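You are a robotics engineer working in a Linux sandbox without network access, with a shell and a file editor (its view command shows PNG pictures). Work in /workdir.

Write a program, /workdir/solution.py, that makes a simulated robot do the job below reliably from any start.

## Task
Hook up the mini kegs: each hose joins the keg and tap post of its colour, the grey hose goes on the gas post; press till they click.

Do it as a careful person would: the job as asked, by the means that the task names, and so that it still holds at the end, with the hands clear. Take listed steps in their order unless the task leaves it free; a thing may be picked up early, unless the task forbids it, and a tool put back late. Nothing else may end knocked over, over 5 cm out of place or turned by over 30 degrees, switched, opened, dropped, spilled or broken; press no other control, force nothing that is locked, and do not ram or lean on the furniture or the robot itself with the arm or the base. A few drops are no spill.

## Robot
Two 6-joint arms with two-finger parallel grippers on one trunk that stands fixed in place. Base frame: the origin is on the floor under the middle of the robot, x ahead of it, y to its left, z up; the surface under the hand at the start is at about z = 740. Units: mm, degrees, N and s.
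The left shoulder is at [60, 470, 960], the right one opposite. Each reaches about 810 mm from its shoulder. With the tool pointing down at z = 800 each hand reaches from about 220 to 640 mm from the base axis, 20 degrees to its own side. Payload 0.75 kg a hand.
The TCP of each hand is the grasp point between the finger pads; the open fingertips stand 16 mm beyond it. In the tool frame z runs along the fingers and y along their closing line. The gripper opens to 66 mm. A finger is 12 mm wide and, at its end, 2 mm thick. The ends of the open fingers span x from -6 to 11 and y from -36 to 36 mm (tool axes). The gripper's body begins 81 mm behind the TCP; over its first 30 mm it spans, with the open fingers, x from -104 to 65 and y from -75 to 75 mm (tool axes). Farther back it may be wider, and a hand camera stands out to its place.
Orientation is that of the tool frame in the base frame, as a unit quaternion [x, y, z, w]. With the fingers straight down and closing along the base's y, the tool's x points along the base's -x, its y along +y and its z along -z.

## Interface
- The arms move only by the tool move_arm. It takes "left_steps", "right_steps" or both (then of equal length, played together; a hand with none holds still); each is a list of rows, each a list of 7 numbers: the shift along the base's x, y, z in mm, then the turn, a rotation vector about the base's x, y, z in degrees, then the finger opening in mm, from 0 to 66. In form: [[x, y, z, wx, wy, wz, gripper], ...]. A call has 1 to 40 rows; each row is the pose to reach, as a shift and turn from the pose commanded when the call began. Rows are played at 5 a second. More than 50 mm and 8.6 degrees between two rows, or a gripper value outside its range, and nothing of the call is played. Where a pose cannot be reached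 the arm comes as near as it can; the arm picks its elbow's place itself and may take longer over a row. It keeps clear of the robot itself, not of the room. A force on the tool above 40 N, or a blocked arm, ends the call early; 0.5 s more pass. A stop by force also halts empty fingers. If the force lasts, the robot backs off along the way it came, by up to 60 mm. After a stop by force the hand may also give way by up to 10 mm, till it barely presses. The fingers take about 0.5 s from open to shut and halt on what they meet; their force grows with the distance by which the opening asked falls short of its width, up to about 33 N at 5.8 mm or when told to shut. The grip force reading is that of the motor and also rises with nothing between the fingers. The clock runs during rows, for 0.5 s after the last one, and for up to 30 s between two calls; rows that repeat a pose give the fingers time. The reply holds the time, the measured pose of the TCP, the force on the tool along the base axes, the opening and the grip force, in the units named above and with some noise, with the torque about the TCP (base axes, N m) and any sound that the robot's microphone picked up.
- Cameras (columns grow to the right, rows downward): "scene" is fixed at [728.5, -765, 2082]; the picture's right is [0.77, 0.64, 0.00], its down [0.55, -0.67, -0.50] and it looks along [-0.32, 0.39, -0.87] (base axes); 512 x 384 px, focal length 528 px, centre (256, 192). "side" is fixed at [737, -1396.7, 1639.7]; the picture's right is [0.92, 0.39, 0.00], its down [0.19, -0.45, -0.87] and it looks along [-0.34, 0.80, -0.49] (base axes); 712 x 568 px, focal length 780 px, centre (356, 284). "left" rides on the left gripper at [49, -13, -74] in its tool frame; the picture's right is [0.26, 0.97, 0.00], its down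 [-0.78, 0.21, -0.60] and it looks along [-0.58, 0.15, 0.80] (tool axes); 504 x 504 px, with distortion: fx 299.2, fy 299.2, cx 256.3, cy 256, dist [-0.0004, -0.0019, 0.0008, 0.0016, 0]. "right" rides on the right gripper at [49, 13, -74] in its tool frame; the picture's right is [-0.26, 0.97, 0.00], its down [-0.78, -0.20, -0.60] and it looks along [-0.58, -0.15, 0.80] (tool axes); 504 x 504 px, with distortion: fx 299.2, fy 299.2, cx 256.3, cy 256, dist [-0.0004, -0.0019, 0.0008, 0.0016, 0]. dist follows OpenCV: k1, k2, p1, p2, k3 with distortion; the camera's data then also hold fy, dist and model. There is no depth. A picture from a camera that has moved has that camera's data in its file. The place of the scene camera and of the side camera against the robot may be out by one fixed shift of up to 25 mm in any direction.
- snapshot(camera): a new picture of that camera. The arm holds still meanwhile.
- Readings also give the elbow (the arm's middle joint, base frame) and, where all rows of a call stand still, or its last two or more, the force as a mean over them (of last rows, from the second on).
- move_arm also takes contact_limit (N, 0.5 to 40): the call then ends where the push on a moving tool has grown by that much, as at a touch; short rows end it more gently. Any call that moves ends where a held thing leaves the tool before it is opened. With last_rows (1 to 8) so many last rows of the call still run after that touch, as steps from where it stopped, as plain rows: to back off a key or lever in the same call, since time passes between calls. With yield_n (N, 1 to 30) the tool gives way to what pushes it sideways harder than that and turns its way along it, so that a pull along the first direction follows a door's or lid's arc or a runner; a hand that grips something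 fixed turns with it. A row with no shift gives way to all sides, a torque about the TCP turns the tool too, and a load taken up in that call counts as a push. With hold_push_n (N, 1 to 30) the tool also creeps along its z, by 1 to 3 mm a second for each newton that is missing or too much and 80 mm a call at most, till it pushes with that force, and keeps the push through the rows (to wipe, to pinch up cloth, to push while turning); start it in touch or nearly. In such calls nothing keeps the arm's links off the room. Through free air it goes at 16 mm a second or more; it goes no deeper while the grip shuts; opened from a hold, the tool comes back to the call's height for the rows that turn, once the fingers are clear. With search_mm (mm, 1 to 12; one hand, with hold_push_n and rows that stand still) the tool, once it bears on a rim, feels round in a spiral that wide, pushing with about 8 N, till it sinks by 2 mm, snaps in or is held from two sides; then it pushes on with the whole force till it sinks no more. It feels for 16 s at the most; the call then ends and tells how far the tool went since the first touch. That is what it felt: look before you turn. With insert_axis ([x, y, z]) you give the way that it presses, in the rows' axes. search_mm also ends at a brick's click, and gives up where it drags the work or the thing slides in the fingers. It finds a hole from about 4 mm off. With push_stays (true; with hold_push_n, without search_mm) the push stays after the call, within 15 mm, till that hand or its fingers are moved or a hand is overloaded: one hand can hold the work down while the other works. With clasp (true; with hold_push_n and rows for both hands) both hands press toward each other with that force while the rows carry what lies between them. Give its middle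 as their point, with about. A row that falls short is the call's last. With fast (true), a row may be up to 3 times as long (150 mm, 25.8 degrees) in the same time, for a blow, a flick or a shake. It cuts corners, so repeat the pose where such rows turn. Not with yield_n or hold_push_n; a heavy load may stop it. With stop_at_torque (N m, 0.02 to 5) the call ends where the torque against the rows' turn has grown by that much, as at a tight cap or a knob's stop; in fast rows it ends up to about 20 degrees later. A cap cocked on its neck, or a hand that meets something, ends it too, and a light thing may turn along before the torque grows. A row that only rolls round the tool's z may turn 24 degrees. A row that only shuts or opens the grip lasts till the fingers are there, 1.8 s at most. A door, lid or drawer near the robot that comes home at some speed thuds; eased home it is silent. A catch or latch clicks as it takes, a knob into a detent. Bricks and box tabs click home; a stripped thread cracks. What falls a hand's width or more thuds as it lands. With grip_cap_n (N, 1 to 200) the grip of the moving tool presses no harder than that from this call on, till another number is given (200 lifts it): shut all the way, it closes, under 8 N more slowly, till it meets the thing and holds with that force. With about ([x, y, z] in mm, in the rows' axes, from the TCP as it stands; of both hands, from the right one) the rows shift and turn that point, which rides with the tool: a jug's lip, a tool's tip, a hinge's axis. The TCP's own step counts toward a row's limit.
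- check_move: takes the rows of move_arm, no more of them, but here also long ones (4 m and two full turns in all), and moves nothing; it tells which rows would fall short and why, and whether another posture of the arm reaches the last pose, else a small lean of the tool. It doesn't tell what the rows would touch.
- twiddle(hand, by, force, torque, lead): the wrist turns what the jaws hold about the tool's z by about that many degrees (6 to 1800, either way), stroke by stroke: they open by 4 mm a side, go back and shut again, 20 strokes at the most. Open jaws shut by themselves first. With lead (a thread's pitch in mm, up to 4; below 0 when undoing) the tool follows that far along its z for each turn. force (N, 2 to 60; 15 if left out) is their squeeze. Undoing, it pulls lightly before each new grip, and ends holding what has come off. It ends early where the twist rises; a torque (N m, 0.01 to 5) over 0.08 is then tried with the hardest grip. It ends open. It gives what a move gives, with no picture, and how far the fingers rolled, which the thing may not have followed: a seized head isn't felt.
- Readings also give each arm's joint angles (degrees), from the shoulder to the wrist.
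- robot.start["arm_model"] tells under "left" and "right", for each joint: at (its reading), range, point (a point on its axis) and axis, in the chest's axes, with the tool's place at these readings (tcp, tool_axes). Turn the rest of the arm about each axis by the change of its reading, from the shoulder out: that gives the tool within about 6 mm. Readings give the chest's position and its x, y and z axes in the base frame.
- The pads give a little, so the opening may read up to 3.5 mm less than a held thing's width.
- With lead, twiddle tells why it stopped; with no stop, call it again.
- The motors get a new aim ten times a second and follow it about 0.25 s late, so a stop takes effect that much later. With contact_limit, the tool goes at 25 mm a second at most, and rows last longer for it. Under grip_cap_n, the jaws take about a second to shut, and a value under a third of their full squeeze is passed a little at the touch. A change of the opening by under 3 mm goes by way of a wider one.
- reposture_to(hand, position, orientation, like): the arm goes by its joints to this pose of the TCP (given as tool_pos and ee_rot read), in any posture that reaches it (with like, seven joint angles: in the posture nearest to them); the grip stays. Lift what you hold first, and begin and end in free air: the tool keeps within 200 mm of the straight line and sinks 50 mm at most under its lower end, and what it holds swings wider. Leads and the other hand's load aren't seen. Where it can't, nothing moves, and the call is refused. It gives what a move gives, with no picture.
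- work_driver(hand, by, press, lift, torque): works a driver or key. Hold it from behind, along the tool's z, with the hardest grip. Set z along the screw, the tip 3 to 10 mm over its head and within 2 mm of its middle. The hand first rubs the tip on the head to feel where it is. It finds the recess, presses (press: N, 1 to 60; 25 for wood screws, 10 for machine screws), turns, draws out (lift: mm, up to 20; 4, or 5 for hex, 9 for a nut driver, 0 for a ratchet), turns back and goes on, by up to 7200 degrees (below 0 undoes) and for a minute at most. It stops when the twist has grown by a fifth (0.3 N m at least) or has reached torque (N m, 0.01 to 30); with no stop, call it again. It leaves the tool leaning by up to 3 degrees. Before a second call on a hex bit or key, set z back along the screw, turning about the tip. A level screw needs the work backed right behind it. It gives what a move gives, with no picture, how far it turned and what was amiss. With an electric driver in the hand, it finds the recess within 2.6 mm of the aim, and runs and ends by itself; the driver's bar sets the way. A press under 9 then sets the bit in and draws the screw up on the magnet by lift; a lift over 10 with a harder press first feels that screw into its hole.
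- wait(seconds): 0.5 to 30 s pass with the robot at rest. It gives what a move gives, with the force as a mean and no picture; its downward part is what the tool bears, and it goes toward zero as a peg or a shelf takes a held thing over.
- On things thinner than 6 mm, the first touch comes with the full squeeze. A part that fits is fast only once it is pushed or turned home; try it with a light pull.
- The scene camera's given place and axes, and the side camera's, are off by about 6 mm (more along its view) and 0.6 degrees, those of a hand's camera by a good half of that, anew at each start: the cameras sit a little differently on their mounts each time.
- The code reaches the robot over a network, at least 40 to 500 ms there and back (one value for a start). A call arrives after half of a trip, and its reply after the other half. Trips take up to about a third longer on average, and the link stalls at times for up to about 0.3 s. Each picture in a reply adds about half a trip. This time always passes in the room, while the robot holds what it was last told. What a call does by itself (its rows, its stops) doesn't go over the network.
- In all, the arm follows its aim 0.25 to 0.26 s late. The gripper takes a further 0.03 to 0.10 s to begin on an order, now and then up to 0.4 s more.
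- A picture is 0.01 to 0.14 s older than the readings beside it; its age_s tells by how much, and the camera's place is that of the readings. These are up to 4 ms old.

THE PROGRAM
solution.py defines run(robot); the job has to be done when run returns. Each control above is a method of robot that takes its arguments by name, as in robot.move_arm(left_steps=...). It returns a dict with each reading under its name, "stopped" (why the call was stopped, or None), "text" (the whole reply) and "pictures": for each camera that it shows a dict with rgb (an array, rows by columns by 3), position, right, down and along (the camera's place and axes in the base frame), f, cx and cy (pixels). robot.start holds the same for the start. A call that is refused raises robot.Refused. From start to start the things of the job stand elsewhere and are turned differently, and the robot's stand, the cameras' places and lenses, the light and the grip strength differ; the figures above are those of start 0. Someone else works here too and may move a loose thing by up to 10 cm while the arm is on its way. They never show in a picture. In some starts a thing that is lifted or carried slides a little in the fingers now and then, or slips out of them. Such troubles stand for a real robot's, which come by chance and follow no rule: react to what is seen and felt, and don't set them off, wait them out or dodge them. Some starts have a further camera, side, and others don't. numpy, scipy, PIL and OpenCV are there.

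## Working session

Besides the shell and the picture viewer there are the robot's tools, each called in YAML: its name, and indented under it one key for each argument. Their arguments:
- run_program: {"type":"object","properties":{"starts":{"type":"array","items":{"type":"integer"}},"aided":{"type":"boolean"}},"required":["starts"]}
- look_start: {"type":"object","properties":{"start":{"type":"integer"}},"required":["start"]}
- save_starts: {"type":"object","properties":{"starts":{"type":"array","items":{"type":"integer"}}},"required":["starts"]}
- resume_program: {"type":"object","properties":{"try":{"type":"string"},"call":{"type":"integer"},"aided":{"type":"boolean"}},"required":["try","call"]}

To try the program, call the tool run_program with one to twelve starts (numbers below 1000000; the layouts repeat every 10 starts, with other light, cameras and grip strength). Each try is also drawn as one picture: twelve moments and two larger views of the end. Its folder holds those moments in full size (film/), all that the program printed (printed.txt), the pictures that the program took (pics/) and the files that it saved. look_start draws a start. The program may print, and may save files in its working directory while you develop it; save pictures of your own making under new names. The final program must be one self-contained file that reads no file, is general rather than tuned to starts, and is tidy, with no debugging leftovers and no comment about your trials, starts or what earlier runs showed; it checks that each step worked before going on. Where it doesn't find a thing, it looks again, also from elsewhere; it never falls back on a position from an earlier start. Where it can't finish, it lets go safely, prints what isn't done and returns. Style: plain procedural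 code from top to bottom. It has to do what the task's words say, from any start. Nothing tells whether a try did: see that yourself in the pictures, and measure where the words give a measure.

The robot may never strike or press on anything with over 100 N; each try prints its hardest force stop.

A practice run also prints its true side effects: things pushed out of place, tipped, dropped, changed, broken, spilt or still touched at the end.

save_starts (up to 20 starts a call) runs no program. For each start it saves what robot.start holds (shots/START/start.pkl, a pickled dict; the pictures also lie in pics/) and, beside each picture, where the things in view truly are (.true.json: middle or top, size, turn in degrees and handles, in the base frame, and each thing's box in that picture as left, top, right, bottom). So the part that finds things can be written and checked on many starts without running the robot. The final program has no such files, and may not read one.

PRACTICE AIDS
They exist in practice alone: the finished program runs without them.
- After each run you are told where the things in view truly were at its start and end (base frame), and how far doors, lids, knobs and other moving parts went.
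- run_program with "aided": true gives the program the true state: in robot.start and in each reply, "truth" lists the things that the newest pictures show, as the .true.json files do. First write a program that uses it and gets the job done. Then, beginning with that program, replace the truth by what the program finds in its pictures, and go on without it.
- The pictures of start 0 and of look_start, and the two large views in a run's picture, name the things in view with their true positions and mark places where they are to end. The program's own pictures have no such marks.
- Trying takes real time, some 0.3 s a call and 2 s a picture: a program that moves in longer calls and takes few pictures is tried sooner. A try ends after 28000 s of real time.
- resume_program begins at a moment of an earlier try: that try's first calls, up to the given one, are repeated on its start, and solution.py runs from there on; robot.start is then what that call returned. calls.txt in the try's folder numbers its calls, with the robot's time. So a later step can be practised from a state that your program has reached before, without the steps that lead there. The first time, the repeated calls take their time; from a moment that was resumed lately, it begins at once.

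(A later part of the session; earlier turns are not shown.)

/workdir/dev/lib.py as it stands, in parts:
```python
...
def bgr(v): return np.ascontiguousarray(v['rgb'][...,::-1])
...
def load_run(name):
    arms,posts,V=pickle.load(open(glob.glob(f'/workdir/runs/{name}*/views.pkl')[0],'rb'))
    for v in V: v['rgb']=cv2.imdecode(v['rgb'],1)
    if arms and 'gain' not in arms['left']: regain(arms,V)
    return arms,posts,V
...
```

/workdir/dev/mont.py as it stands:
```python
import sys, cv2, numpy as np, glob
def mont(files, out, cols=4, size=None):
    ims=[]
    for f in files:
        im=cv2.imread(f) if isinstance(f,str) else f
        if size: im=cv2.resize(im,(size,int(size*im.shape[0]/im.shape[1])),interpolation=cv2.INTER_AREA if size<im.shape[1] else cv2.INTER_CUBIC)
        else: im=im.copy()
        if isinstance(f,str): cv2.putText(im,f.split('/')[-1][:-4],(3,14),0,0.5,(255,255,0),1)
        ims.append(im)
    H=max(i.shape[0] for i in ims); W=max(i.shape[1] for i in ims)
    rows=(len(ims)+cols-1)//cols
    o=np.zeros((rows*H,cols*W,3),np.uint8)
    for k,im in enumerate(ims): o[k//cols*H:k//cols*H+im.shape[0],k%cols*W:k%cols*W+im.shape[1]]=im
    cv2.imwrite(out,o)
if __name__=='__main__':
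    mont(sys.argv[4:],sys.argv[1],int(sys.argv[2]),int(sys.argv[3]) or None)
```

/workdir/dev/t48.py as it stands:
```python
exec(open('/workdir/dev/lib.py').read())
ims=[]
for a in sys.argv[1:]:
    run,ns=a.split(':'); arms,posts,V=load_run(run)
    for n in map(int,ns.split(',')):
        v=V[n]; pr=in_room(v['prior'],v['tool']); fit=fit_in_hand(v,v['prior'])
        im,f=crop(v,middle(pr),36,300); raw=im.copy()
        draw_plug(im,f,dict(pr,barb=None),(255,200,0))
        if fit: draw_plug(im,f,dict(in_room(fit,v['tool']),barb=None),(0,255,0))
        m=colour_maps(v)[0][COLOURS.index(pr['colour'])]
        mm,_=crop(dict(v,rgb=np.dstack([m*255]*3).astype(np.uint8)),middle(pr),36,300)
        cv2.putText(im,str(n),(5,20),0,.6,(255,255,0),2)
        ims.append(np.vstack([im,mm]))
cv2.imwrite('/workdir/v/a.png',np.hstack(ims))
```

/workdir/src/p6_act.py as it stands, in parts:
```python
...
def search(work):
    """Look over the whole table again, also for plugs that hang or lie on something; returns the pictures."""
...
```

```bash
cd /workdir && grep -vE "hoses|  post |refit" runs/045_start150/dbg.txt | cut -c1-190 | sed -n 1,150p
```

```text
  38  stock 2.5s [17, 18, 19] red[320 246 762] t1 b146 m0.48; red[ 314 -316  761] t3 b69 m0.46; yel[305 209 765] t2 b-116 m0.54; yel[ 296 -351  762] t2 b-59 m0.50; blu[376 180 762] t0 b28 m0
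  38 ready 27s {'kr': [486, -45, 919], 'kb': [488, 216, 918], 'ky': [486, 87, 919], 'tr': [482, -175, 823], 'tb': [481, -245, 823], 'ty': [480, -315, 823], 'tg': [479, -385, 823]}
  79  stock 1.8s [20, 21, 22] red[320 245 762] t0 b147 m0.58; yel[306 209 764] t2 b-116 m0.55; blu[377 179 762] t1 b27 m0.49 | all 7
 101  stock 2.2s [23, 24, 25] red[ 314 -316  762] t2 b69 m0.55; yel[ 297 -351  762] t2 b-59 m0.46; blu[ 370 -380  764] t9 b69 m0.40; gre[ 338 -366  765] t12 b-37 m0.24 | all 7
 116  stock 2.1s [26, 27, 28] red[ 314 -316  762] t2 b69 m0.55; yel[ 296 -351  762] t2 b-58 m0.48; blu[ 370 -380  763] t8 b69 m0.45; gre[ 338 -366  765] t10 b-37 m0.26 | all 7
 130  stock 1.4s [29, 30, 31] red[320 246 762] t0 b146 m0.58; yel[305 209 764] t3 b-116 m0.61; blu[377 180 762] t0 b28 m0.53 | all 7
 130 JOB 1.5s STAND tap grey right (26, 0, 30, 0) 5.3 gre[ 338 -366  765] t10 b-37 m0.26 
 146   grip 23.0
 147   hand #33 open23.0 pad[-2.   0.2 26.1] lean-1 roll0.2 q0.86
 151   hand #34 open23.0 pad[-2.   0.2 26.2] lean-1 roll0.1 q0.91
 157   LEFT gre[ 349 -464  763] t1 b1 m0.00
 166  stock 1.6s [35, 36, 37] red[ 277 -313  763] t52 b-16 m0.40; yel[ 259 -340  753] t95 b66 m0.51; blu[ 394 -445  766] t29 b90 m0.48; gre[ 348 -459  765] t19 b3 m0.31 | all 7
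 180  stock 2.3s [38, 39, 40] red[ 278 -312  766] t44 b67 m0.64; yel[ 260 -339  754] t92 b-120 m0.44; gre[ 348 -459  765] t19 b3 m0.33 | all 7
 197  stock 1.6s [41, 42, 43] red[ 277 -312  763] t51 b71 m0.52; yel[ 260 -340  753] t95 b59 m0.54; blu[ 393 -445  766] t29 b90 m0.49; gre[ 348 -459  765] t19 b3 m0.36 | all 7
 197 JOB 1.6s STAND tap grey right (26, 0, 0, 0) 6.5 gre[ 348 -459  765] t19 b3 m0.36 
 210   grip 22.7
 211   LOST gre[ 344 -464  762] t0 b2 m0.00
 220  stock 1.2s [45, 46, 47] red[ 276 -313  762] t56 b116 m0.35; yel[ 260 -339  753] t94 b63 m0.57; blu[ 383 -445  766] t31 b92 m0.50; gre[ 337 -461  765] t22 b5 m0.36 | all 7
 220 JOB 1.7s STAND tap grey right (26, 0, 0, 0) 6.5 gre[ 337 -461  765] t22 b5 m0.36 
 232   grip 22.7
 233   hand #49 open22.7 pad[-1.4  0.2 24.9] lean2 roll0.3 q0.82
 236   hand #50 open22.7 pad[-1.4  0.3 25. ] lean1 roll0.4 q0.98
 242   LEFT gre[ 347 -523  763] t0 b-7 m0.00
 262  stock 1.6s [51, 52, 53] blu[ 395 -505  761] t0 b89 m0.42; gre[ 345 -519  764] t9 b7 m0.36 | all 7
 262 JOB 2.3s SEAT tap blue right (26, 0, 150, 0) 0.9 blu[ 395 -505  761] t0 b89 m0.42 
 277   grip 23.1
 278   hand #55 open23.1 pad[ 1.5  0.1 25.6] lean3 roll-0.1 q0.83
 284   hand #56 open23.1 pad[ 1.6  0.1 25.5] lean3 roll-0.0 q1.00
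 293   PRESS ok b180 4/10N<5,t1> 3/15N<4,t1> 2/19N<3,t1> -2/20N<0,t1>* -2/3N<0,t1> [0.3 0.3] n8
 310  stock 1.5s [57, 58, 59] red[320 246 762] t0 b140 m0.61; yel[305 211 763] t1 b-113 m0.59; blu[383  77 762] t1 b-9 m0.50 | all 6
 324  stock 1.5s [60, 61, 62] red[320 246 762] t0 b139 m0.53; yel[305 211 762] t0 b-114 m0.60; blu[383  77 762] t1 b-9 m0.50 | all 6
 324 JOB 1.3s SEAT keg blue left (27, 30, 15, 0) 0.4 blu[383  77 762] t1 b-9 m0.50 
 337   grip 23.0
 338   hand #64 open23.0 pad[ 0.3 -0.1 25.7] lean30 roll0.3 q0.93
 345   hand #65 open23.0 pad[ 0.5 -0.  25.6] lean30 roll0.3 q0.69
 355   PRESS ok b-120 5/13N<5,t1> 4/13N<4,t1> 3/20N<4,t1> -1/19N<0,t0>* -1/2N<0,t0> [-1.  -1.1] n8
 369  stock 1.6s [66, 67, 68] red[320 246 762] t0 b140 m0.59; yel[306 210 764] t2 b-116 m0.58 | all 5
 369 JOB 2.4s SEAT keg yellow left (27, 15, 165, 0) 0.6 yel[306 210 764] t2 b-116 m0.58 
 390   grip 23.0
 391   hand #70 open23.9 None
 393     ! ['left'] row 1 (left hand): the held thing left the tool None  [303.6 214.8 834.5] 0.0
 393   travel FAILED [ 493.3   79.  1014.6] [303.6 214.8 834.5]
 393   LOST yel[302 215 762] t0 b-114 m0.00
 401  stock 1.6s [71, 72, 73] red[304 251 767] t32 b133 m0.62; yel[279 222 757] t86 b-81 m0.58 | all 5
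 401 JOB 2.0s SEAT keg red left (9, 45, 60, 0) 4.1 red[304 251 767] t32 b133 m0.62 
 420   grip 28.6
 421   hand #75 open28.6 pad[-1.8  0.2  7.2] lean48 roll-0.1 q1.00
 428   hand #76 open28.5 pad[-2.6  0.2  7.6] lean48 roll-0.1 q0.95
 439   PRESS ok b-150 5/10N<5,t0> 4/14N<4,t1> -0/14N<0,t0>* -1/1N<0,t0> [-1.  -1.8] n7
 460  stock 1.5s [77, 78, 79] red[ 292 -303  765] t14 b106 m0.59; yel[ 263 -331  754] t94 b-123 m0.53 | all 4
 460 JOB 1.4s SEAT tap red right (26, 0, 345, 12) 1.3 red[ 292 -303  765] t14 b106 m0.59 
 474   grip 23.1
 475   hand #81 open23.1 pad[ 0.4 -0.4 27.1] lean-2 roll1.0 q0.91
 478   hand #82 open23.0 pad[ 0.4 -0.6 27.1] lean-2 roll1.4 q0.77
 480   hand #83 open23.0 pad[ 0.4 -0.8 27.1] lean-2 roll1.6 q0.80
 490   PRESS MISS b150 15/10N<-16,t104> 14/16N<-16,t105> 12/26N<-16,t104> 13/9N<-16,t105> 14/-3N<-16,t105> [2.9 0.2] n6
 492   hand #84 open22.9 pad[-0.3 -0.5 26.7] lean-3 roll0.7 q0.66
 495   hand #85 open22.9 pad[-0.4 -0.1 26.7] lean-3 roll0.2 q0.79
 502   PRESS MISS b151 18/16N<-18,t96> 17/16N<-20,t96> [ 8.  -6.8] n3
 506   hand #86 open23.1 pad[ 0.6  1.5 26. ] lean-41 roll-2.3 q0.96
 510   hand #87 open23.0 pad[ 1.3  1.6 25.8] lean-42 roll-1.8 q0.93
 511   hand #88 open23.0 pad[ 1.2  1.4 25.7] lean-42 roll-1.6 q0.93
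 518   PRESS MISS b180 18/12N<17,t2> 18/18N<17,t3> [0.1 4.8] n3
 525   hand #89 open23.0 pad[ 1.3  1.5 25.8] lean-42 roll-1.6 q0.93
 531   LEFT red[ 351 -354  764] t0 b134 m0.00
 546  stock 0.5s [90, 91, 92] red[ 351 -357  760] t0 b135 m0.60; gre[ 343 -519  761] t12 b9 m0.36 | all 3
 588  on yellow [485  86 919] [93, 109, 111] [ 0.4 -0.3 -4.1] t6 m0.12
 588  stock 3.4s [110, 111, 112] red[ 351 -357  762] t0 b136 m0.58; yel[275 212 754] t97 b-81 m0.60; gre[ 344 -519  764] t12 b11 m0.38 | all 3
 588 SEARCHED
 603  stock 1.0s [113, 114, 115] yel[275 212 755] t94 b-81 m0.65 | all 3
 627   grip 4.2
 635   draw [295.   57.2 905.1] off [ 0.9 -1.  -0.1] 4.2 [ 1.4  1.8 -6.5]
 646   draw [ 376.5 -130.7  905. ] off [-0.6 -0.3  0.8] 4.2 [ 6.3  7.  -2.8]
 653   draw [ 375.9 -131.   797.2] off [ 0.6 -0.2  1.3] 4.2 [0.9 1.  4.6]
 656  FETCHED ('tap', 'yellow') right 11.8 hidden 0 at [295.   57.2 777.3] lean 20 top 905 [ 376.5 -130.7  797.2] [-22.9  57.3 -62. ]
 666  stock 1.6s [116, 117, 118] yel[342 -52 755] t97 b133 m0.45 | all 4
 683  stock 0.5s [119, 120, 121] red[ 350 -359  760] t0 b127 m0.61; gre[ 342 -519  762] t10 b8 m0.34 | all 4
 683 JOB 2.2s SEAT tap red right (26, 0, 180, 0) 0.2 red[ 350 -359  760] t0 b127 m0.61 
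 695   grip 23.0
 696   hand #123 open23.0 pad[-0.5  0.4 25.4] lean1 roll-0.4 q0.94
 700   hand #124 open23.0 pad[-0.3 -0.  26. ] lean0 roll-0.2 q0.97
 711   PRESS ON b179 11/4N<11,t3> 5/9N<6,t3> 4/9N<5,t3> 4/12N<5,t3> 3/19N<4,t3> 1/19N<3,t3> 2/-2N<3,t3> [-0.7 -0.6] n8
 711   hand #125 open22.8 pad[-0.3  0.1 25.2] lean1 roll-0.5 q1.00
 730   CAP True -0/12N<3,t3>(1,-0) -2/14N<2,t3>(2,-2) -4/19N<0,t1>(3,-1)* -4/-1N<0,t1>(3,-1) r [ 2.9 -0.9]|
 742  stock 0.3s [127, 128, 129]  | all 2
 784  on yellow [485  86 919] [130, 146, 148] [ 0.5 -0.1 -3. ] t3 m0.11
 784  stock 3.5s [147, 148, 149] yel[341 -49 758] t93 b129 m0.30; gre[ 344 -518  764] t12 b12 m0.41 | all 2
 784 SEARCHED
 809   grip 5.2
 815   draw [ 547.  -192.7  893.7] off [0.6 0.7 2.7] 5.1 [-0.2  0.2 -6.1]
 828   draw [ 316.6 -273.3  896.5] off [ 0.2 -1.7  0.6] 5.3 [ 7.   4.7 -2. ]
 835   draw [ 316.8 -275.   786.4] off [-1.4  0.8  2.8] 5.4 [-2.7 -2.  17.5]
 838  FETCHED ('tap', 'yellow') right 17.5 hidden 0 at [ 547.  -192.7  804.7] lean 0 top 894 [ 316.6 -273.3  786.4] [ 34.1 -20.1 -44. ]
 852  stock 1.1s [150, 151, 152] yel[ 334 -268  753] t97 b-60 m0.41 | all 3
 865  stock 1.4s [153, 154, 155] yel[342 -52 756] t96 b134 m0.52 | all 3
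 865 JOB 0.8s SEAT keg yellow left (7, -70, 195, 0) 7.7 yel[342 -52 756] t96 b134 m0.52 
 883   grip 29.4
 884   hand #157 open29.4 pad[-2.1  0.3  6.8] lean-70 roll1.2 q0.94
 894   hand #158 open29.4 pad[-2.   0.1  6.8] lean-71 roll1.4 q0.96
 905   PRESS ok b-86 7/8N<10,t9> 3/12N<6,t7> 0/20N<4,t3> -5/21N<0,t0>* -5/1N<0,t0> [-1.1 -0.5] n8
 913     ! ['left'] row 12 (left hand):  40 N  None  [397.4 214.9 987. ] 47.6
 915   travel FAILED [ 320.  440. 1020.] [ 392.5  188.  1018.2]
 927  stock 1.1s [159, 160, 161]  | all 1
 931     ! ['left'] row 5 (left hand):  40 N  None  [386.3 206.3 992. ] 50.0
 932     ! ['left'] None pop  [ 393.6  196.7 1048.6] 45.2
 932   travel FAILED [ 320.  440. 1020.] [ 393.6  196.7 1048.6]
 980  stock 3.6s [179, 180, 181] gre[ 343 -519  764] t14 b12 m0.37 | all 1
 980 SEARCHED
 991     ! ['left'] row 12 (left hand):  45 N  None  [ 333.   387.  1014.4] 65.9
 993   travel FAILED [ 320.  440. 1020.] [ 345.4  365.9 1044.3]
1005  stock 0.4s [182, 183, 184] gre[ 344 -518  764] t12 b10 m0.35 | all 1
1005 JOB 1.3s SEAT tap grey right (27, -20, 0, 0) 0.9 gre[ 344 -518  764] t12 b10 m0.35 
1009     ! ['left'] row 4 (left hand):  46 N  None  [ 330.8  386.3 1015.5] 65.9
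1011   travel FAILED [ 320.  440. 1020.] [ 340.7  368.  1064. ]
1024   grip 22.7
1025   hand #186 open22.7 pad[-1.  -0.1 26.3] lean-18 roll0.5 q0.91
1031   hand #187 open22.7 pad[-1.  -0.2 26.1] lean-17 roll0.7 q0.80
1041   PRESS ok b-105 5/10N<5,t1> 4/14N<4,t1> 4/17N<4,t0> -0/16N<0,t1>* -0/-2N<0,t1> [0.4 0.2] n8
1045     ! ['left'] row 4 (left hand):  44 N  None  [ 331.9  383.  1027.2] 65.9
1047   travel FAILED [ 320.  440. 1020.] [ 339.5  364.2 1075.2]
1066  on grey [ 479 -385  822] [188, 189, 190] [-0.5  0.4 -0.9] t1 m0.44
1068     ! ['left'] row 4 (left hand):  44 N  None  [ 332.4  378.8 1035.5] 65.7
1070   travel FAILED [ 320.  440. 1020.] [ 340.3  359.7 1083.5]
1080  on blue [ 481 -245  823] [191, 192, 193] [-0.6  0.2 -0.8] t2 m0.56
1080  on red [ 482 -174  823] [191, 192, 193] [-0.1  0.7 -0.4] t1 m0.41
1081     ! ['left'] row 4 (left hand):  40 N  None  [ 333.9  378.4 1038.4] 65.9
1083   travel FAILED [ 320.  440. 1020.] [ 340.7  358.9 1085. ]
1089  on red [485 -44 918] [194, 195] [-2.5 -0.6  0.7] t1 m0.51
1108  on yellow [485  86 919] [196, 197] [ 1.3 -0.3 -1.8] t1 m0.10
1116  on blue [487 216 918] [198, 199, 200] [1.2 0.1 3.8] t0 m0.54
1160   CAP False -2/13N<3,t1>(0,0) -5/18N<0,t1>(0,1) -6/23N<0,t1>(1,1) -6/27N<0,t2>(1,1) -6/22N<0,t1>(1,2) -6/27N<0,t0>(0,2) -6/27N<0,t1>(1,1) -6/28N<-1,t0>(-0,2) -6/28N<-1,t0>(-0,2) -6/30N<
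1207  on blue [487 216 918] [211, 213, 215, 217, 219] [ 0.2 -0.  -0.6] t0 m0.48
1253   CAP False -1/8N<0,t0>(2,-0) -1/16N<0,t0>(2,-0) -2/24N<0,t0>(2,-0) -2/20N<0,t0>(2,-0) -2/20N<-1,t0>(2,-0) -2/27N<-1,t0>(2,-0) -2/23N<0,t0>(2,-0) -1/21N<0,t1>(2,0) -1/26N<0,t1>(1,0) -2/
1253  stock 3.3s [220, 221, 222]  | all 0
1253 SEARCHED
1281  on grey [ 479 -385  822] [225, 226, 227] [-0.1  0.2 -1. ] t1 m0.46
1290  on blue [ 481 -245  823] [228, 229, 230] [-0.1 -0.2 -1.4] t2 m0.59
1290  on red [ 482 -174  823] [228, 229, 230] [ 0.4  0.2 -0.6] t1 m0.38
1297  on red [485 -44 918] [231, 232] [-1.8 -1.3  0.5] t1 m0.50
1316  on yellow [485  86 919] [233, 234] [ 1.2 -0.5 -2.9] t4 m0.11
1324  on blue [487 216 918] [235, 236, 237] [ 1.   0.1 -0.7] t1 m0.56
1369   CAP False -4/10N<0,t0>(-1,1) -4/18N<-1,t0>(-1,1) -4/25N<0,t0>(-0,1) -5/24N<0,t0>(0,0) -4/22N<0,t0>(-0,1) -4/25N<0,t0>(-0,1) -4/28N<0,t0>(0,1) -4/27N<0,t0>(-0,1) -4/24N<0,t0>(-0,1) -4/
1416  on blue [487 216 918] [248, 250, 252, 254, 256] [ 0.  -0.4  0.1] t2 m0.46
1462   CAP False -2/8N<0,t2>(1,-1) -3/14N<0,t1>(2,-1) -3/20N<-1,t0>(2,-1) -3/22N<-1,t0>(2,-2) -3/22N<-1,t0>(2,-2) -3/23N<-1,t0>(2,-1) -3/26N<0,t0>(2,-2) -3/19N<0,t1>(1,-1) -3/20N<0,t1>(1,-1)
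1462  stock 3.6s [257, 258, 259] yel[300 428 847] t70 b-61 m0.22 | all 1
1462 SEARCHED
1486  stock 1.2s [262, 263, 264] yel[425 300 764] t107 b-122 m0.38; yel[432 298 818] t75 b-118 m0.17 | all 2
1507  stock 0.5s [265, 266, 267]  | all 0
1537  on grey [ 479 -385  822] [268, 269, 270] [ 0.1 -0.3 -2.2] t2 m0.43
1546  on blue [ 481 -245  823] [271, 272, 273] [-0.3 -0.4 -1.2] t1 m0.58
```

View /workdir/runs/045_start150/film.png

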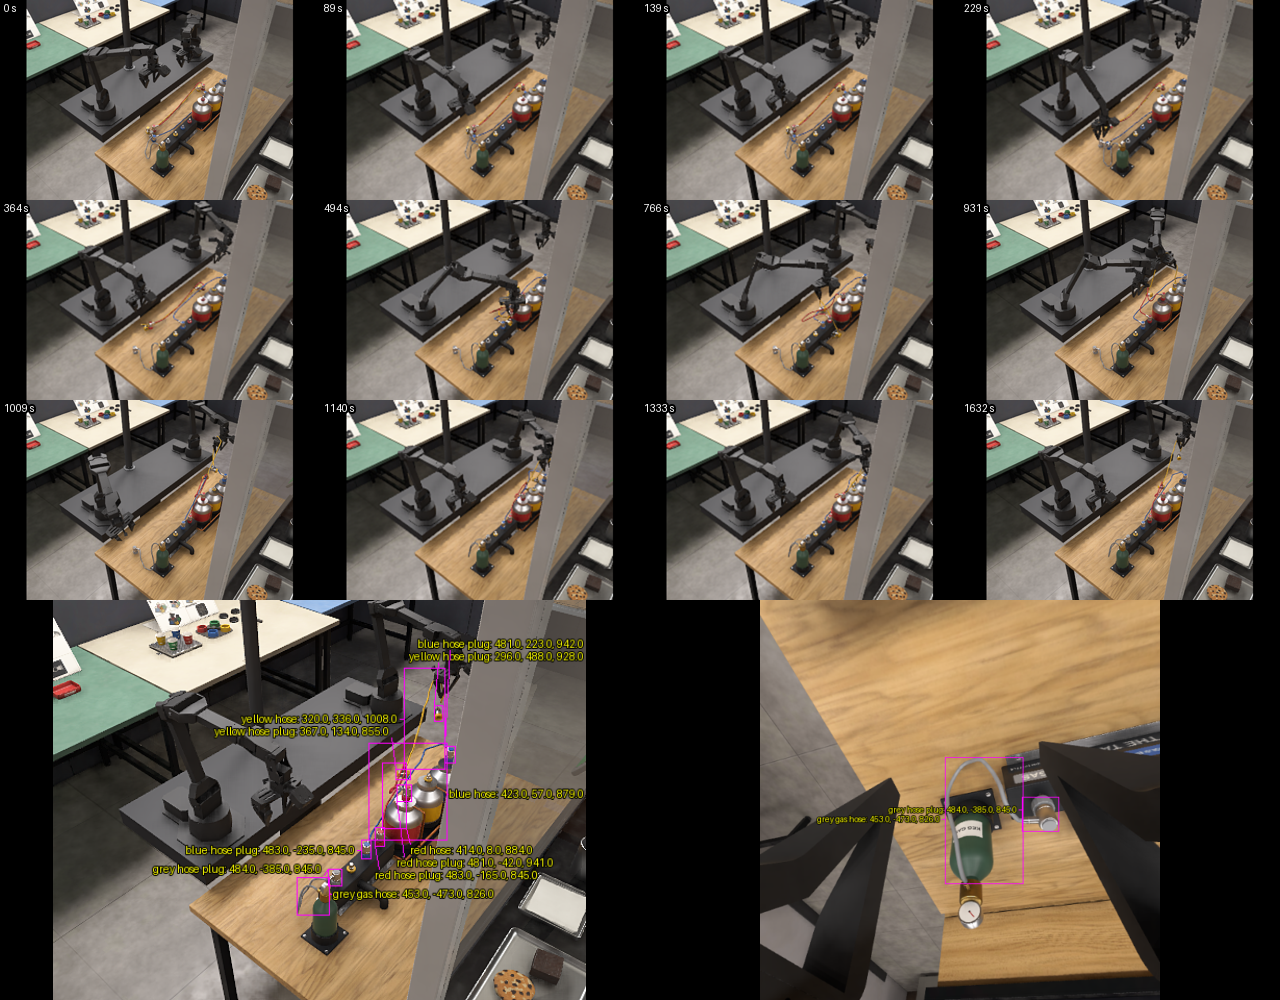

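```bash
cd /workdir && ls runs/045_start150 runs/045_start150/film; python - <<'E'
exec(open('/workdir/dev/lib.py').read())
arms,posts,V=load_run('045_start150')
ims=[cv2.resize(bgr(V[n]),(378,378)) for n in (158,164,170,194)]
print([V[n]['hand'] for n in (158,164,170,194)])
st=[cv2.resize(cv2.imread(f'/workdir/runs/045_start150/stop{n}.jpg')[10:200,250:440],(378,378),interpolation=cv2.INTER_CUBIC) for n in (913,931,932,991)]
cv2.imwrite('v/a.png',np.vstack([np.hstack(ims),np.hstack(st)]))
E
```

```text
runs/045_start150:
calls.txt
dbg.txt
film
film.png
pics
printed.txt
solution.py
stop1008.jpg
stop1045.jpg
stop1068.jpg
stop1081.jpg
stop392.jpg
stop913.jpg
stop930.jpg
stop932.jpg
stop991.jpg
views.pkl

runs/045_start150/film:
00_0s.png
01_89s.png
02_139s.png
03_229s.png
04_364s.png
05_494s.png
06_766s.png
07_931s.png
08_1009s.png
09_1140s.png
10_1333s.png
11_1632s.png
['left', 'left', 'left', 'right'][ WARN:0@1.300] global loadsave.cpp:275 findDecoder imread_('/workdir/runs/045_start150/stop931.jpg'): can't open/read file: check file path/integrity
Traceback (most recent call last):
  File "<stdin>", line 5, in <module>
TypeError: 'NoneType' object is not subscriptable
```

View /workdir/v/a.png

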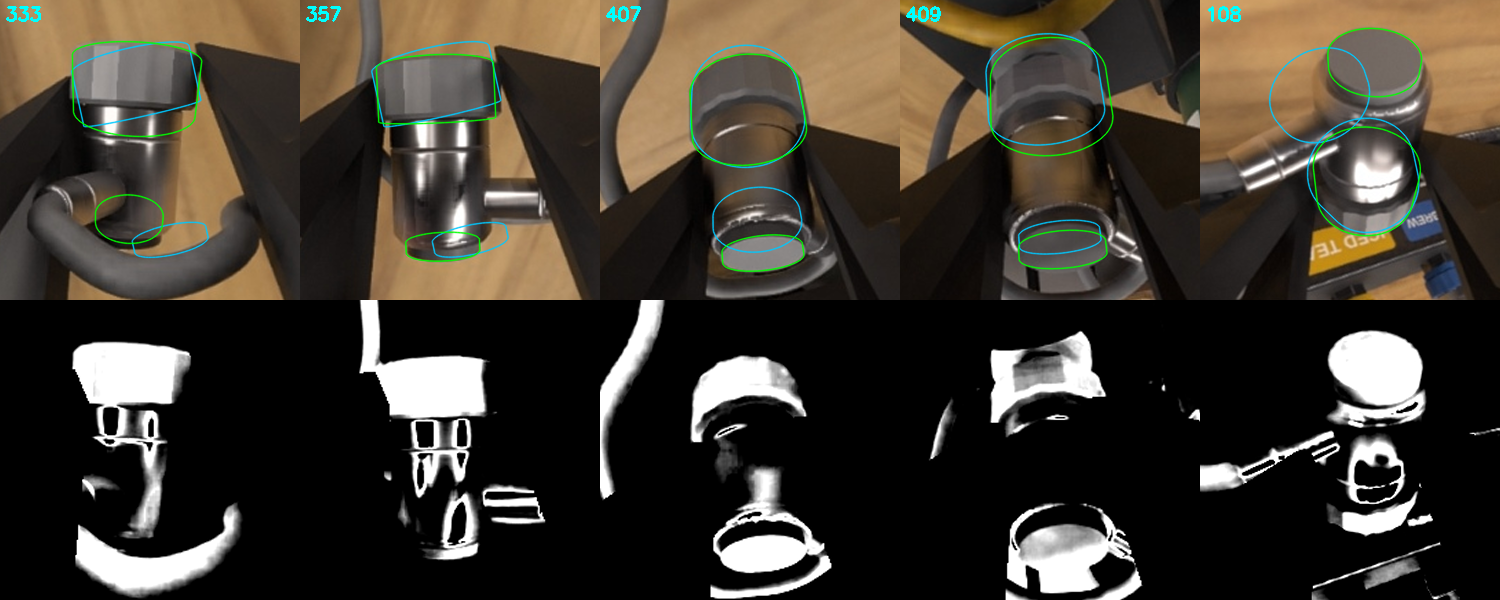

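```bash
cd /workdir && python - <<'E'
exec(open('/workdir/dev/lib.py').read())
arms,posts,V=load_run('045_start150')
ims=[cv2.resize(bgr(V[n]),(378,378)) for n in (158,164,170,199)]
print([V[n]['hand'] for n in (158,164,170,199)])
st=[cv2.resize(cv2.imread(f'/workdir/runs/045_start150/stop{n}.jpg')[10:200,250:440],(378,378),interpolation=cv2.INTER_CUBIC) for n in (913,930,932,991)]
cv2.imwrite('v/a.png',np.vstack([np.hstack(ims),np.hstack(st)]))
E
grep -nE "^ *[0-9]+" runs/045_start150/calls.txt | awk '{ if ($0 ~ / 90[0-9]\.| 91[0-5]\./) print }' | cut -c1-200 | head -12
```

```text
['left', 'left', 'left', 'left']
502:502 900.4 s move_arm
503:503 901.4 s move_arm
504:504 902.4 s move_arm
505:505 903.4 s move_arm
506:506 905.0 s move_arm
507:507 906.4 s move_arm
508:508 908.7 s move_arm
509:509 913.2 s move_arm
510:510 913.2 s snapshot
511:511 914.9 s move_arm
```

View /workdir/v/a.png

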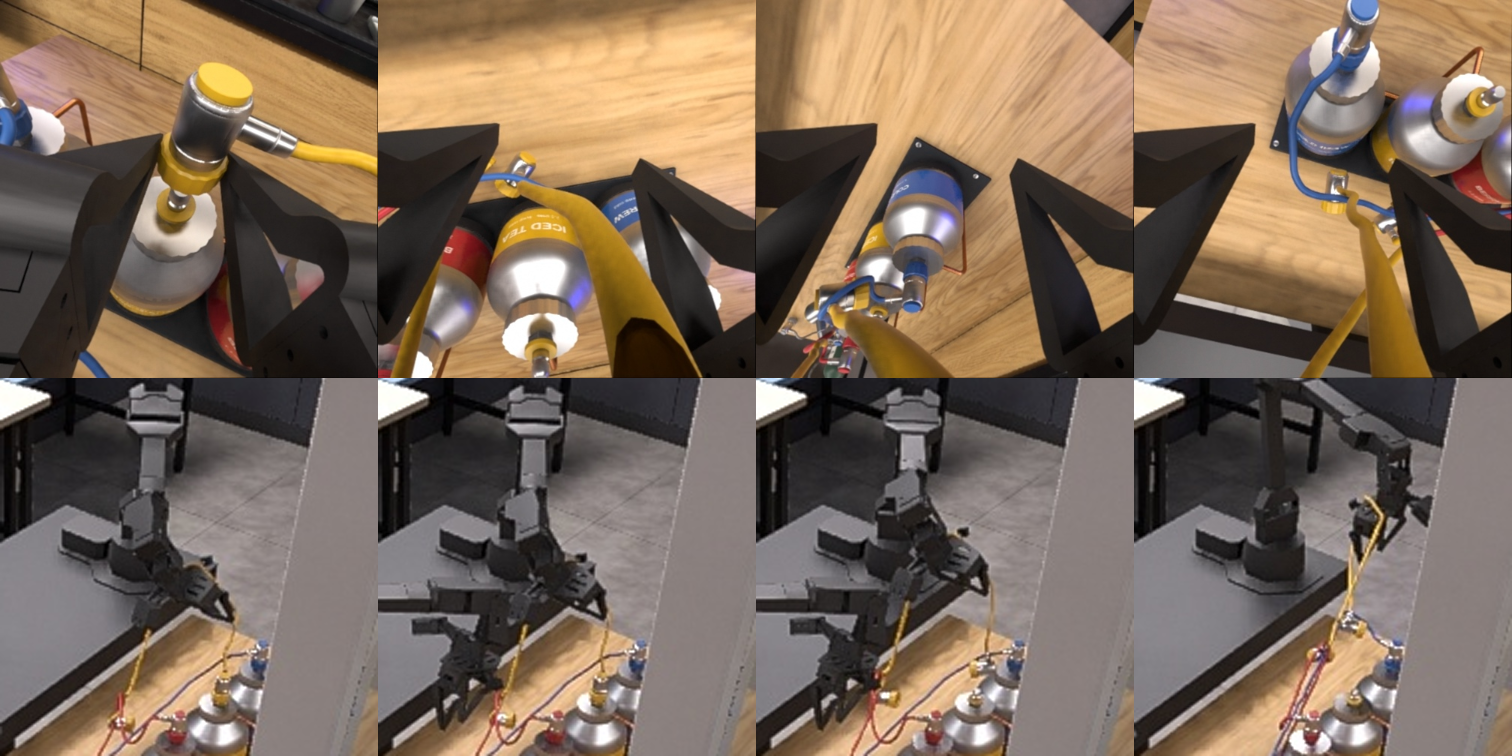

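```bash
cd /workdir && awk '$1>=690 && $1<=1030' runs/045_start143/dbg.txt | grep -v hoses | cut -c1-200; python dev/t48.py 045_start145:89,90,91,92,93
```

```text
 695  stock 0.7s [112, 113, 114] red[ 477 -165  755] t89 b99 m0.45 | all 2
 695 JOB 0.8s STAND tap red right (7, 90, 0, 0) 12.0 red[ 477 -165  755] t89 b99 m0.45 
 707   refit #115 [-0.3 -1.4 -0.6] q0.82
 711   grip 29.0
 712   hand #116 open28.8 pad[0.5 0.  5.8] lean90 roll-0.0 q0.96
 720   hand #117 open27.8 pad[ 4.3 -0.4  1.2] lean95 roll-3.0 q0.97
 727   LEFT red[ 387 -221  754] t95 b-75 m0.00
 737  stock 0.5s [118, 119, 120] red[ 367 -188  754] t95 b65 m0.52 | all 2
 737 JOB 0.2s SEAT tap red right (8, -55, 195, 0) 8.6 red[ 367 -188  754] t95 b65 m0.52 
 750   refit #121 [-0.1 -1.4 -0.6] q0.77
 755   grip 29.8
 756   hand #122 open29.6 pad[-0.2 -0.3  8.1] lean-56 roll-0.7 q0.96
 764   hand #123 open29.6 pad[-0.4 -0.1  8.2] lean-57 roll-1.0 q0.95
 764   post [0. 0. 0.] q0.00
 766   hand #124 open29.6 pad[-0.4  0.1  8.5] lean-57 roll-1.3 q0.98
 766   post [0.3 1.4 1. ] q1.00
 778   PRESS ON b-156 14/10N<16,t2> 6/12N<9,t28> 5/10N<9,t28> 3/13N<9,t29> -8/9N<9,t30> -8/-0N<9,t30> [ 4.4 -2.7] n7
 778   hand #125 open27.1 pad[ 2.6  3.9 11.4] lean-161 roll-11.4 q0.46
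 780   settle off [ 2.7  3.6 11.7] (5, 12)
 787   hand #126 open27.2 pad[-4.3  4.3  6.3] lean-141 roll-14.6 q0.48
 789   hand #127 open27.2 pad[3.1 5.1 6.6] lean-126 roll-12.7 q0.53
 790   hand #128 open27.2 pad[2.9 5.1 6.4] lean-126 roll-12.8 q0.53
 796   LEFT red[ 322 -321  754] t100 b132 m0.00
 816  stock 0.4s [129, 130, 131] red[ 324 -310  754] t94 b70 m0.65; gre[ 381 -445  760] t1 b-6 m0.28 | all 2
 816 JOB 0.2s SEAT tap red right (7, -70, 195, 0) 8.7 red[ 324 -310  754] t94 b70 m0.65 
 822   refit #132 [-0.2 -1.  -0.9] q0.91
 829   grip 29.5
 830   hand #133 open29.5 pad[-1.4  0.1  7.4] lean-71 roll-0.1 q0.96
 839   hand #134 open29.5 pad[-1.6  0.1  7.6] lean-72 roll-0.2 q0.92
 839   post [-0.2  1.7  0.3] q0.91
 851   PRESS ON b-112 11/6N<12,t1> 6/10N<6,t1> 4/6N<5,t2> 4/12N<5,t1> 1/15N<5,t1> -4/16N<4,t2> -4/-4N<4,t2> [-1.7 -1.9] n8
 851   hand #135 open29.3 pad[ 1.9  5.  10.1] lean-149 roll-10.3 q0.48
 861   hand #136 open29.3 pad[0.7 5.3 9.1] lean-129 roll-5.0 q0.45
 863   hand #137 open29.3 pad[0.9 5.3 9.1] lean-129 roll-4.9 q0.50
 870   LEFT red[ 369 -289  756] t104 b156 m0.00
 887  stock 0.4s [138, 139, 140] red[ 366 -299  754] t94 b99 m0.57; gre[ 381 -446  761] t1 b-10 m0.40 | all 2
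 887 JOB 0.3s SEAT tap red right (8, -55, 180, 0) 7.6 red[ 366 -299  754] t94 b99 m0.57 
 893   refit #141 [ 0.2 -1.1 -0. ] q0.83
 898   grip 28.5
 900   hand #142 open28.5 pad[-0.3  0.3  7.5] lean-57 roll0.5 q1.00
 908   hand #143 open28.5 pad[-0.7  0.4  7.4] lean-58 roll0.4 q0.85
 908   post [0.3 0.7 0. ] q0.55
 919   PRESS ON b-105 16/9N<16,t1> 15/14N<15,t3> 3/15N<9,t27> 2/11N<9,t27> 1/15N<9,t28> -3/15N<9,t28> -2/0N<9,t28> [ 5.5 -3.1] n8
 919   hand #144 open26.6 pad[ 2.1  1.9 10.1] lean-125 roll-6.9 q0.50
 921   settle off [ 3.   1.7 11.5] (5, 12)
 928   hand #145 open26.6 pad[ 2.3  2.2 10.3] lean-125 roll-7.0 q0.54
 935   LEFT red[ 329 -204  754] t100 b125 m0.00
 950  stock 0.6s [146, 147, 148] red[ 322 -209  754] t95 b110 m0.67 | all 2
 950 JOB 0.7s FETCH tap red right (array([ 297. , -168.7,  768.6]), np.float64(847.9764048657631), array([ 346.6, -172.6,  775.6])) 10.0 red[ 322 -209  754] t95 b110 m0.67 
 961   grip 4.9
 966   draw [ 297.  -168.7  848. ] off [0.9 0.5 0.2] 4.8 [ 0.4 -0.5 -6.1]
 969   draw [ 346.6 -172.6  848.2] off [-0.1  0.9 -0. ] 4.8 [-6.3 -5.5  0.1]
 974   draw [ 346.5 -171.7  775.6] off [ 0.7 -0.4 -1.8] 4.8 [-4.9 -3.   3.6]
 977  FETCHED ('tap', 'red') right 10.0 hidden None at [ 297.  -168.7  768.6] lean 15 top 848 [ 346.6 -172.6  775.6] [ 17.7 -22.9 -26. ]
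 989  stock 0.8s [149, 150, 151] red[ 383 -201  754] t95 b125 m0.59 | all 2
 989 JOB 0.3s SEAT tap red right (8, -55, 165, 0) 10.0 red[ 383 -201  754] t95 b125 m0.59 
 996   refit #152 [ 0.7  0.2 -0.1] q0.88
1001   grip 29.2
1003   hand #153 open29.2 pad[-0.6  0.2  7.7] lean-57 roll-0.1 q0.83
1012   hand #154 open29.2 pad[-1.2  0.3  7.5] lean-57 roll-0.3 q0.91
1012   post [0.1 1.3 0. ] q0.35
1014   hand #155 open29.2 pad[-1.2  0.3  7.5] lean-58 roll-0.3 q0.89
1014   post [0.3 1.6 1. ] q1.00
1027   PRESS ON b-109 13/8N<15,t2> 8/16N<10,t15> 8/12N<10,t15> 7/14N<10,t15> 7/19N<10,t15> 6/24N<9,t15> -2/-8N<5,t2> [ 0.6 -2.2] n8
1027   hand #156 open28.3 pad[-2.9  0.4  2.1] lean-60 roll-0.3 q0.98
```

View /workdir/v/a.png

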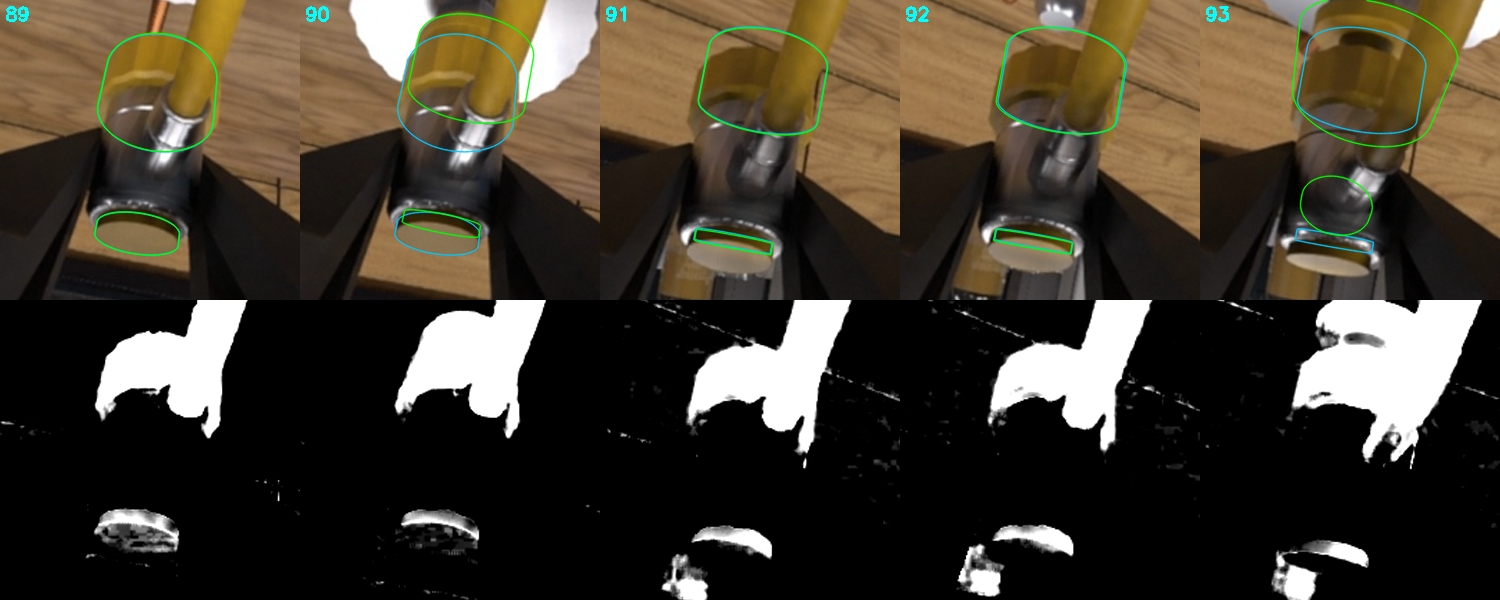

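```bash
cd /workdir && python - <<'E'
import re,glob
rows=[]
for f in sorted(glob.glob('runs/04[0-5]*/dbg.txt')+glob.glob('runs/03[5-9]*/dbg.txt')):
    L=open(f).read().split('\n'); prev=None; col=''
    for i,l in enumerate(L):
        m=re.search(r'JOB \S+ (\w+) (\w+) (\w+) \w+ \((\d+), (-?\d+)',l)
        if m: prev=float(m[5]); col=m[3]+' h'+m[4]
        m=re.search(r'hand #(\d+) open(\S+) pad.*lean(-?\d+) roll(\S+) q(\S+)',l)
        if m and prev is not None:
            lean=float(m[3])
            if abs(lean-prev)>9:
                nxt=next((x for x in L[i+1:i+8] if 'PRESS' in x or 'LEFT' in x or 'LOST' in x),'')
                t=re.search(r'<(-?\d+,t\d+)>',nxt)
                print(f[5:17],'#'+m[1],col,'%.0f->%.0f'%(prev,lean),'q'+m[5],'afterpress' if 'PRESS' in L[i-1] else '', '|',' '.join(nxt.split()[1:3])[:12],t and t[1])
            prev=lean
E
```

```text
044_start130 #340 grey h8 55->22 q0.45  | LOST gre[ None
044_start130 #341 grey h8 22->49 q0.41  | LOST gre[ None
044_start130 #342 grey h8 49->21 q0.47  | LOST gre[ None
044_start130 #407 grey h27 15->34 q0.91  | PRESS ON 13,t10
044_start140 #109 grey h8 -55->1 q0.40  | LEFT gre[ None
044_start140 #111 grey h8 1->-91 q0.41  | LEFT gre[ None
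044_start140 #112 grey h8 -91->-67 q1.00  | LEFT gre[ None
045_start143 #125 red h8 -57->-161 q0.46 afterpress | LEFT red[ None
045_start143 #126 red h8 -161->-141 q0.48  | LEFT red[ None
045_start143 #127 red h8 -141->-126 q0.53  | LEFT red[ None
045_start143 #135 red h7 -72->-149 q0.48 afterpress | LEFT red[ None
045_start143 #136 red h7 -149->-129 q0.45  | LEFT red[ None
045_start143 #144 red h8 -58->-125 q0.50 afterpress | LEFT red[ None
045_start143 #162 grey h27 15->25 q0.85  | PRESS ON 12,t5
045_start144 #57 yellow h9 45->31 q0.65  | LEFT yel[ None
045_start144 #58 yellow h9 31->20 q0.93  | LEFT yel[ None
045_start144 #163 red h7 69->88 q0.75 afterpress | LEFT red[ None
045_start144 #164 red h7 88->68 q0.96  | LEFT red[ None
045_start145 #90 yellow h27 30->51 q0.47 afterpress | PRESS ON 18,t23
045_start146 #134 grey h8 53->22 q0.62  |  None
045_start146 #135 grey h8 22->71 q0.80  | PRESS ok 5,t1
045_start146 #136 grey h8 71->59 q0.70  | PRESS ok 5,t1
045_start150 #86 red h26 -3->-41 q0.96 afterpress | PRESS MISS 17,t2
```

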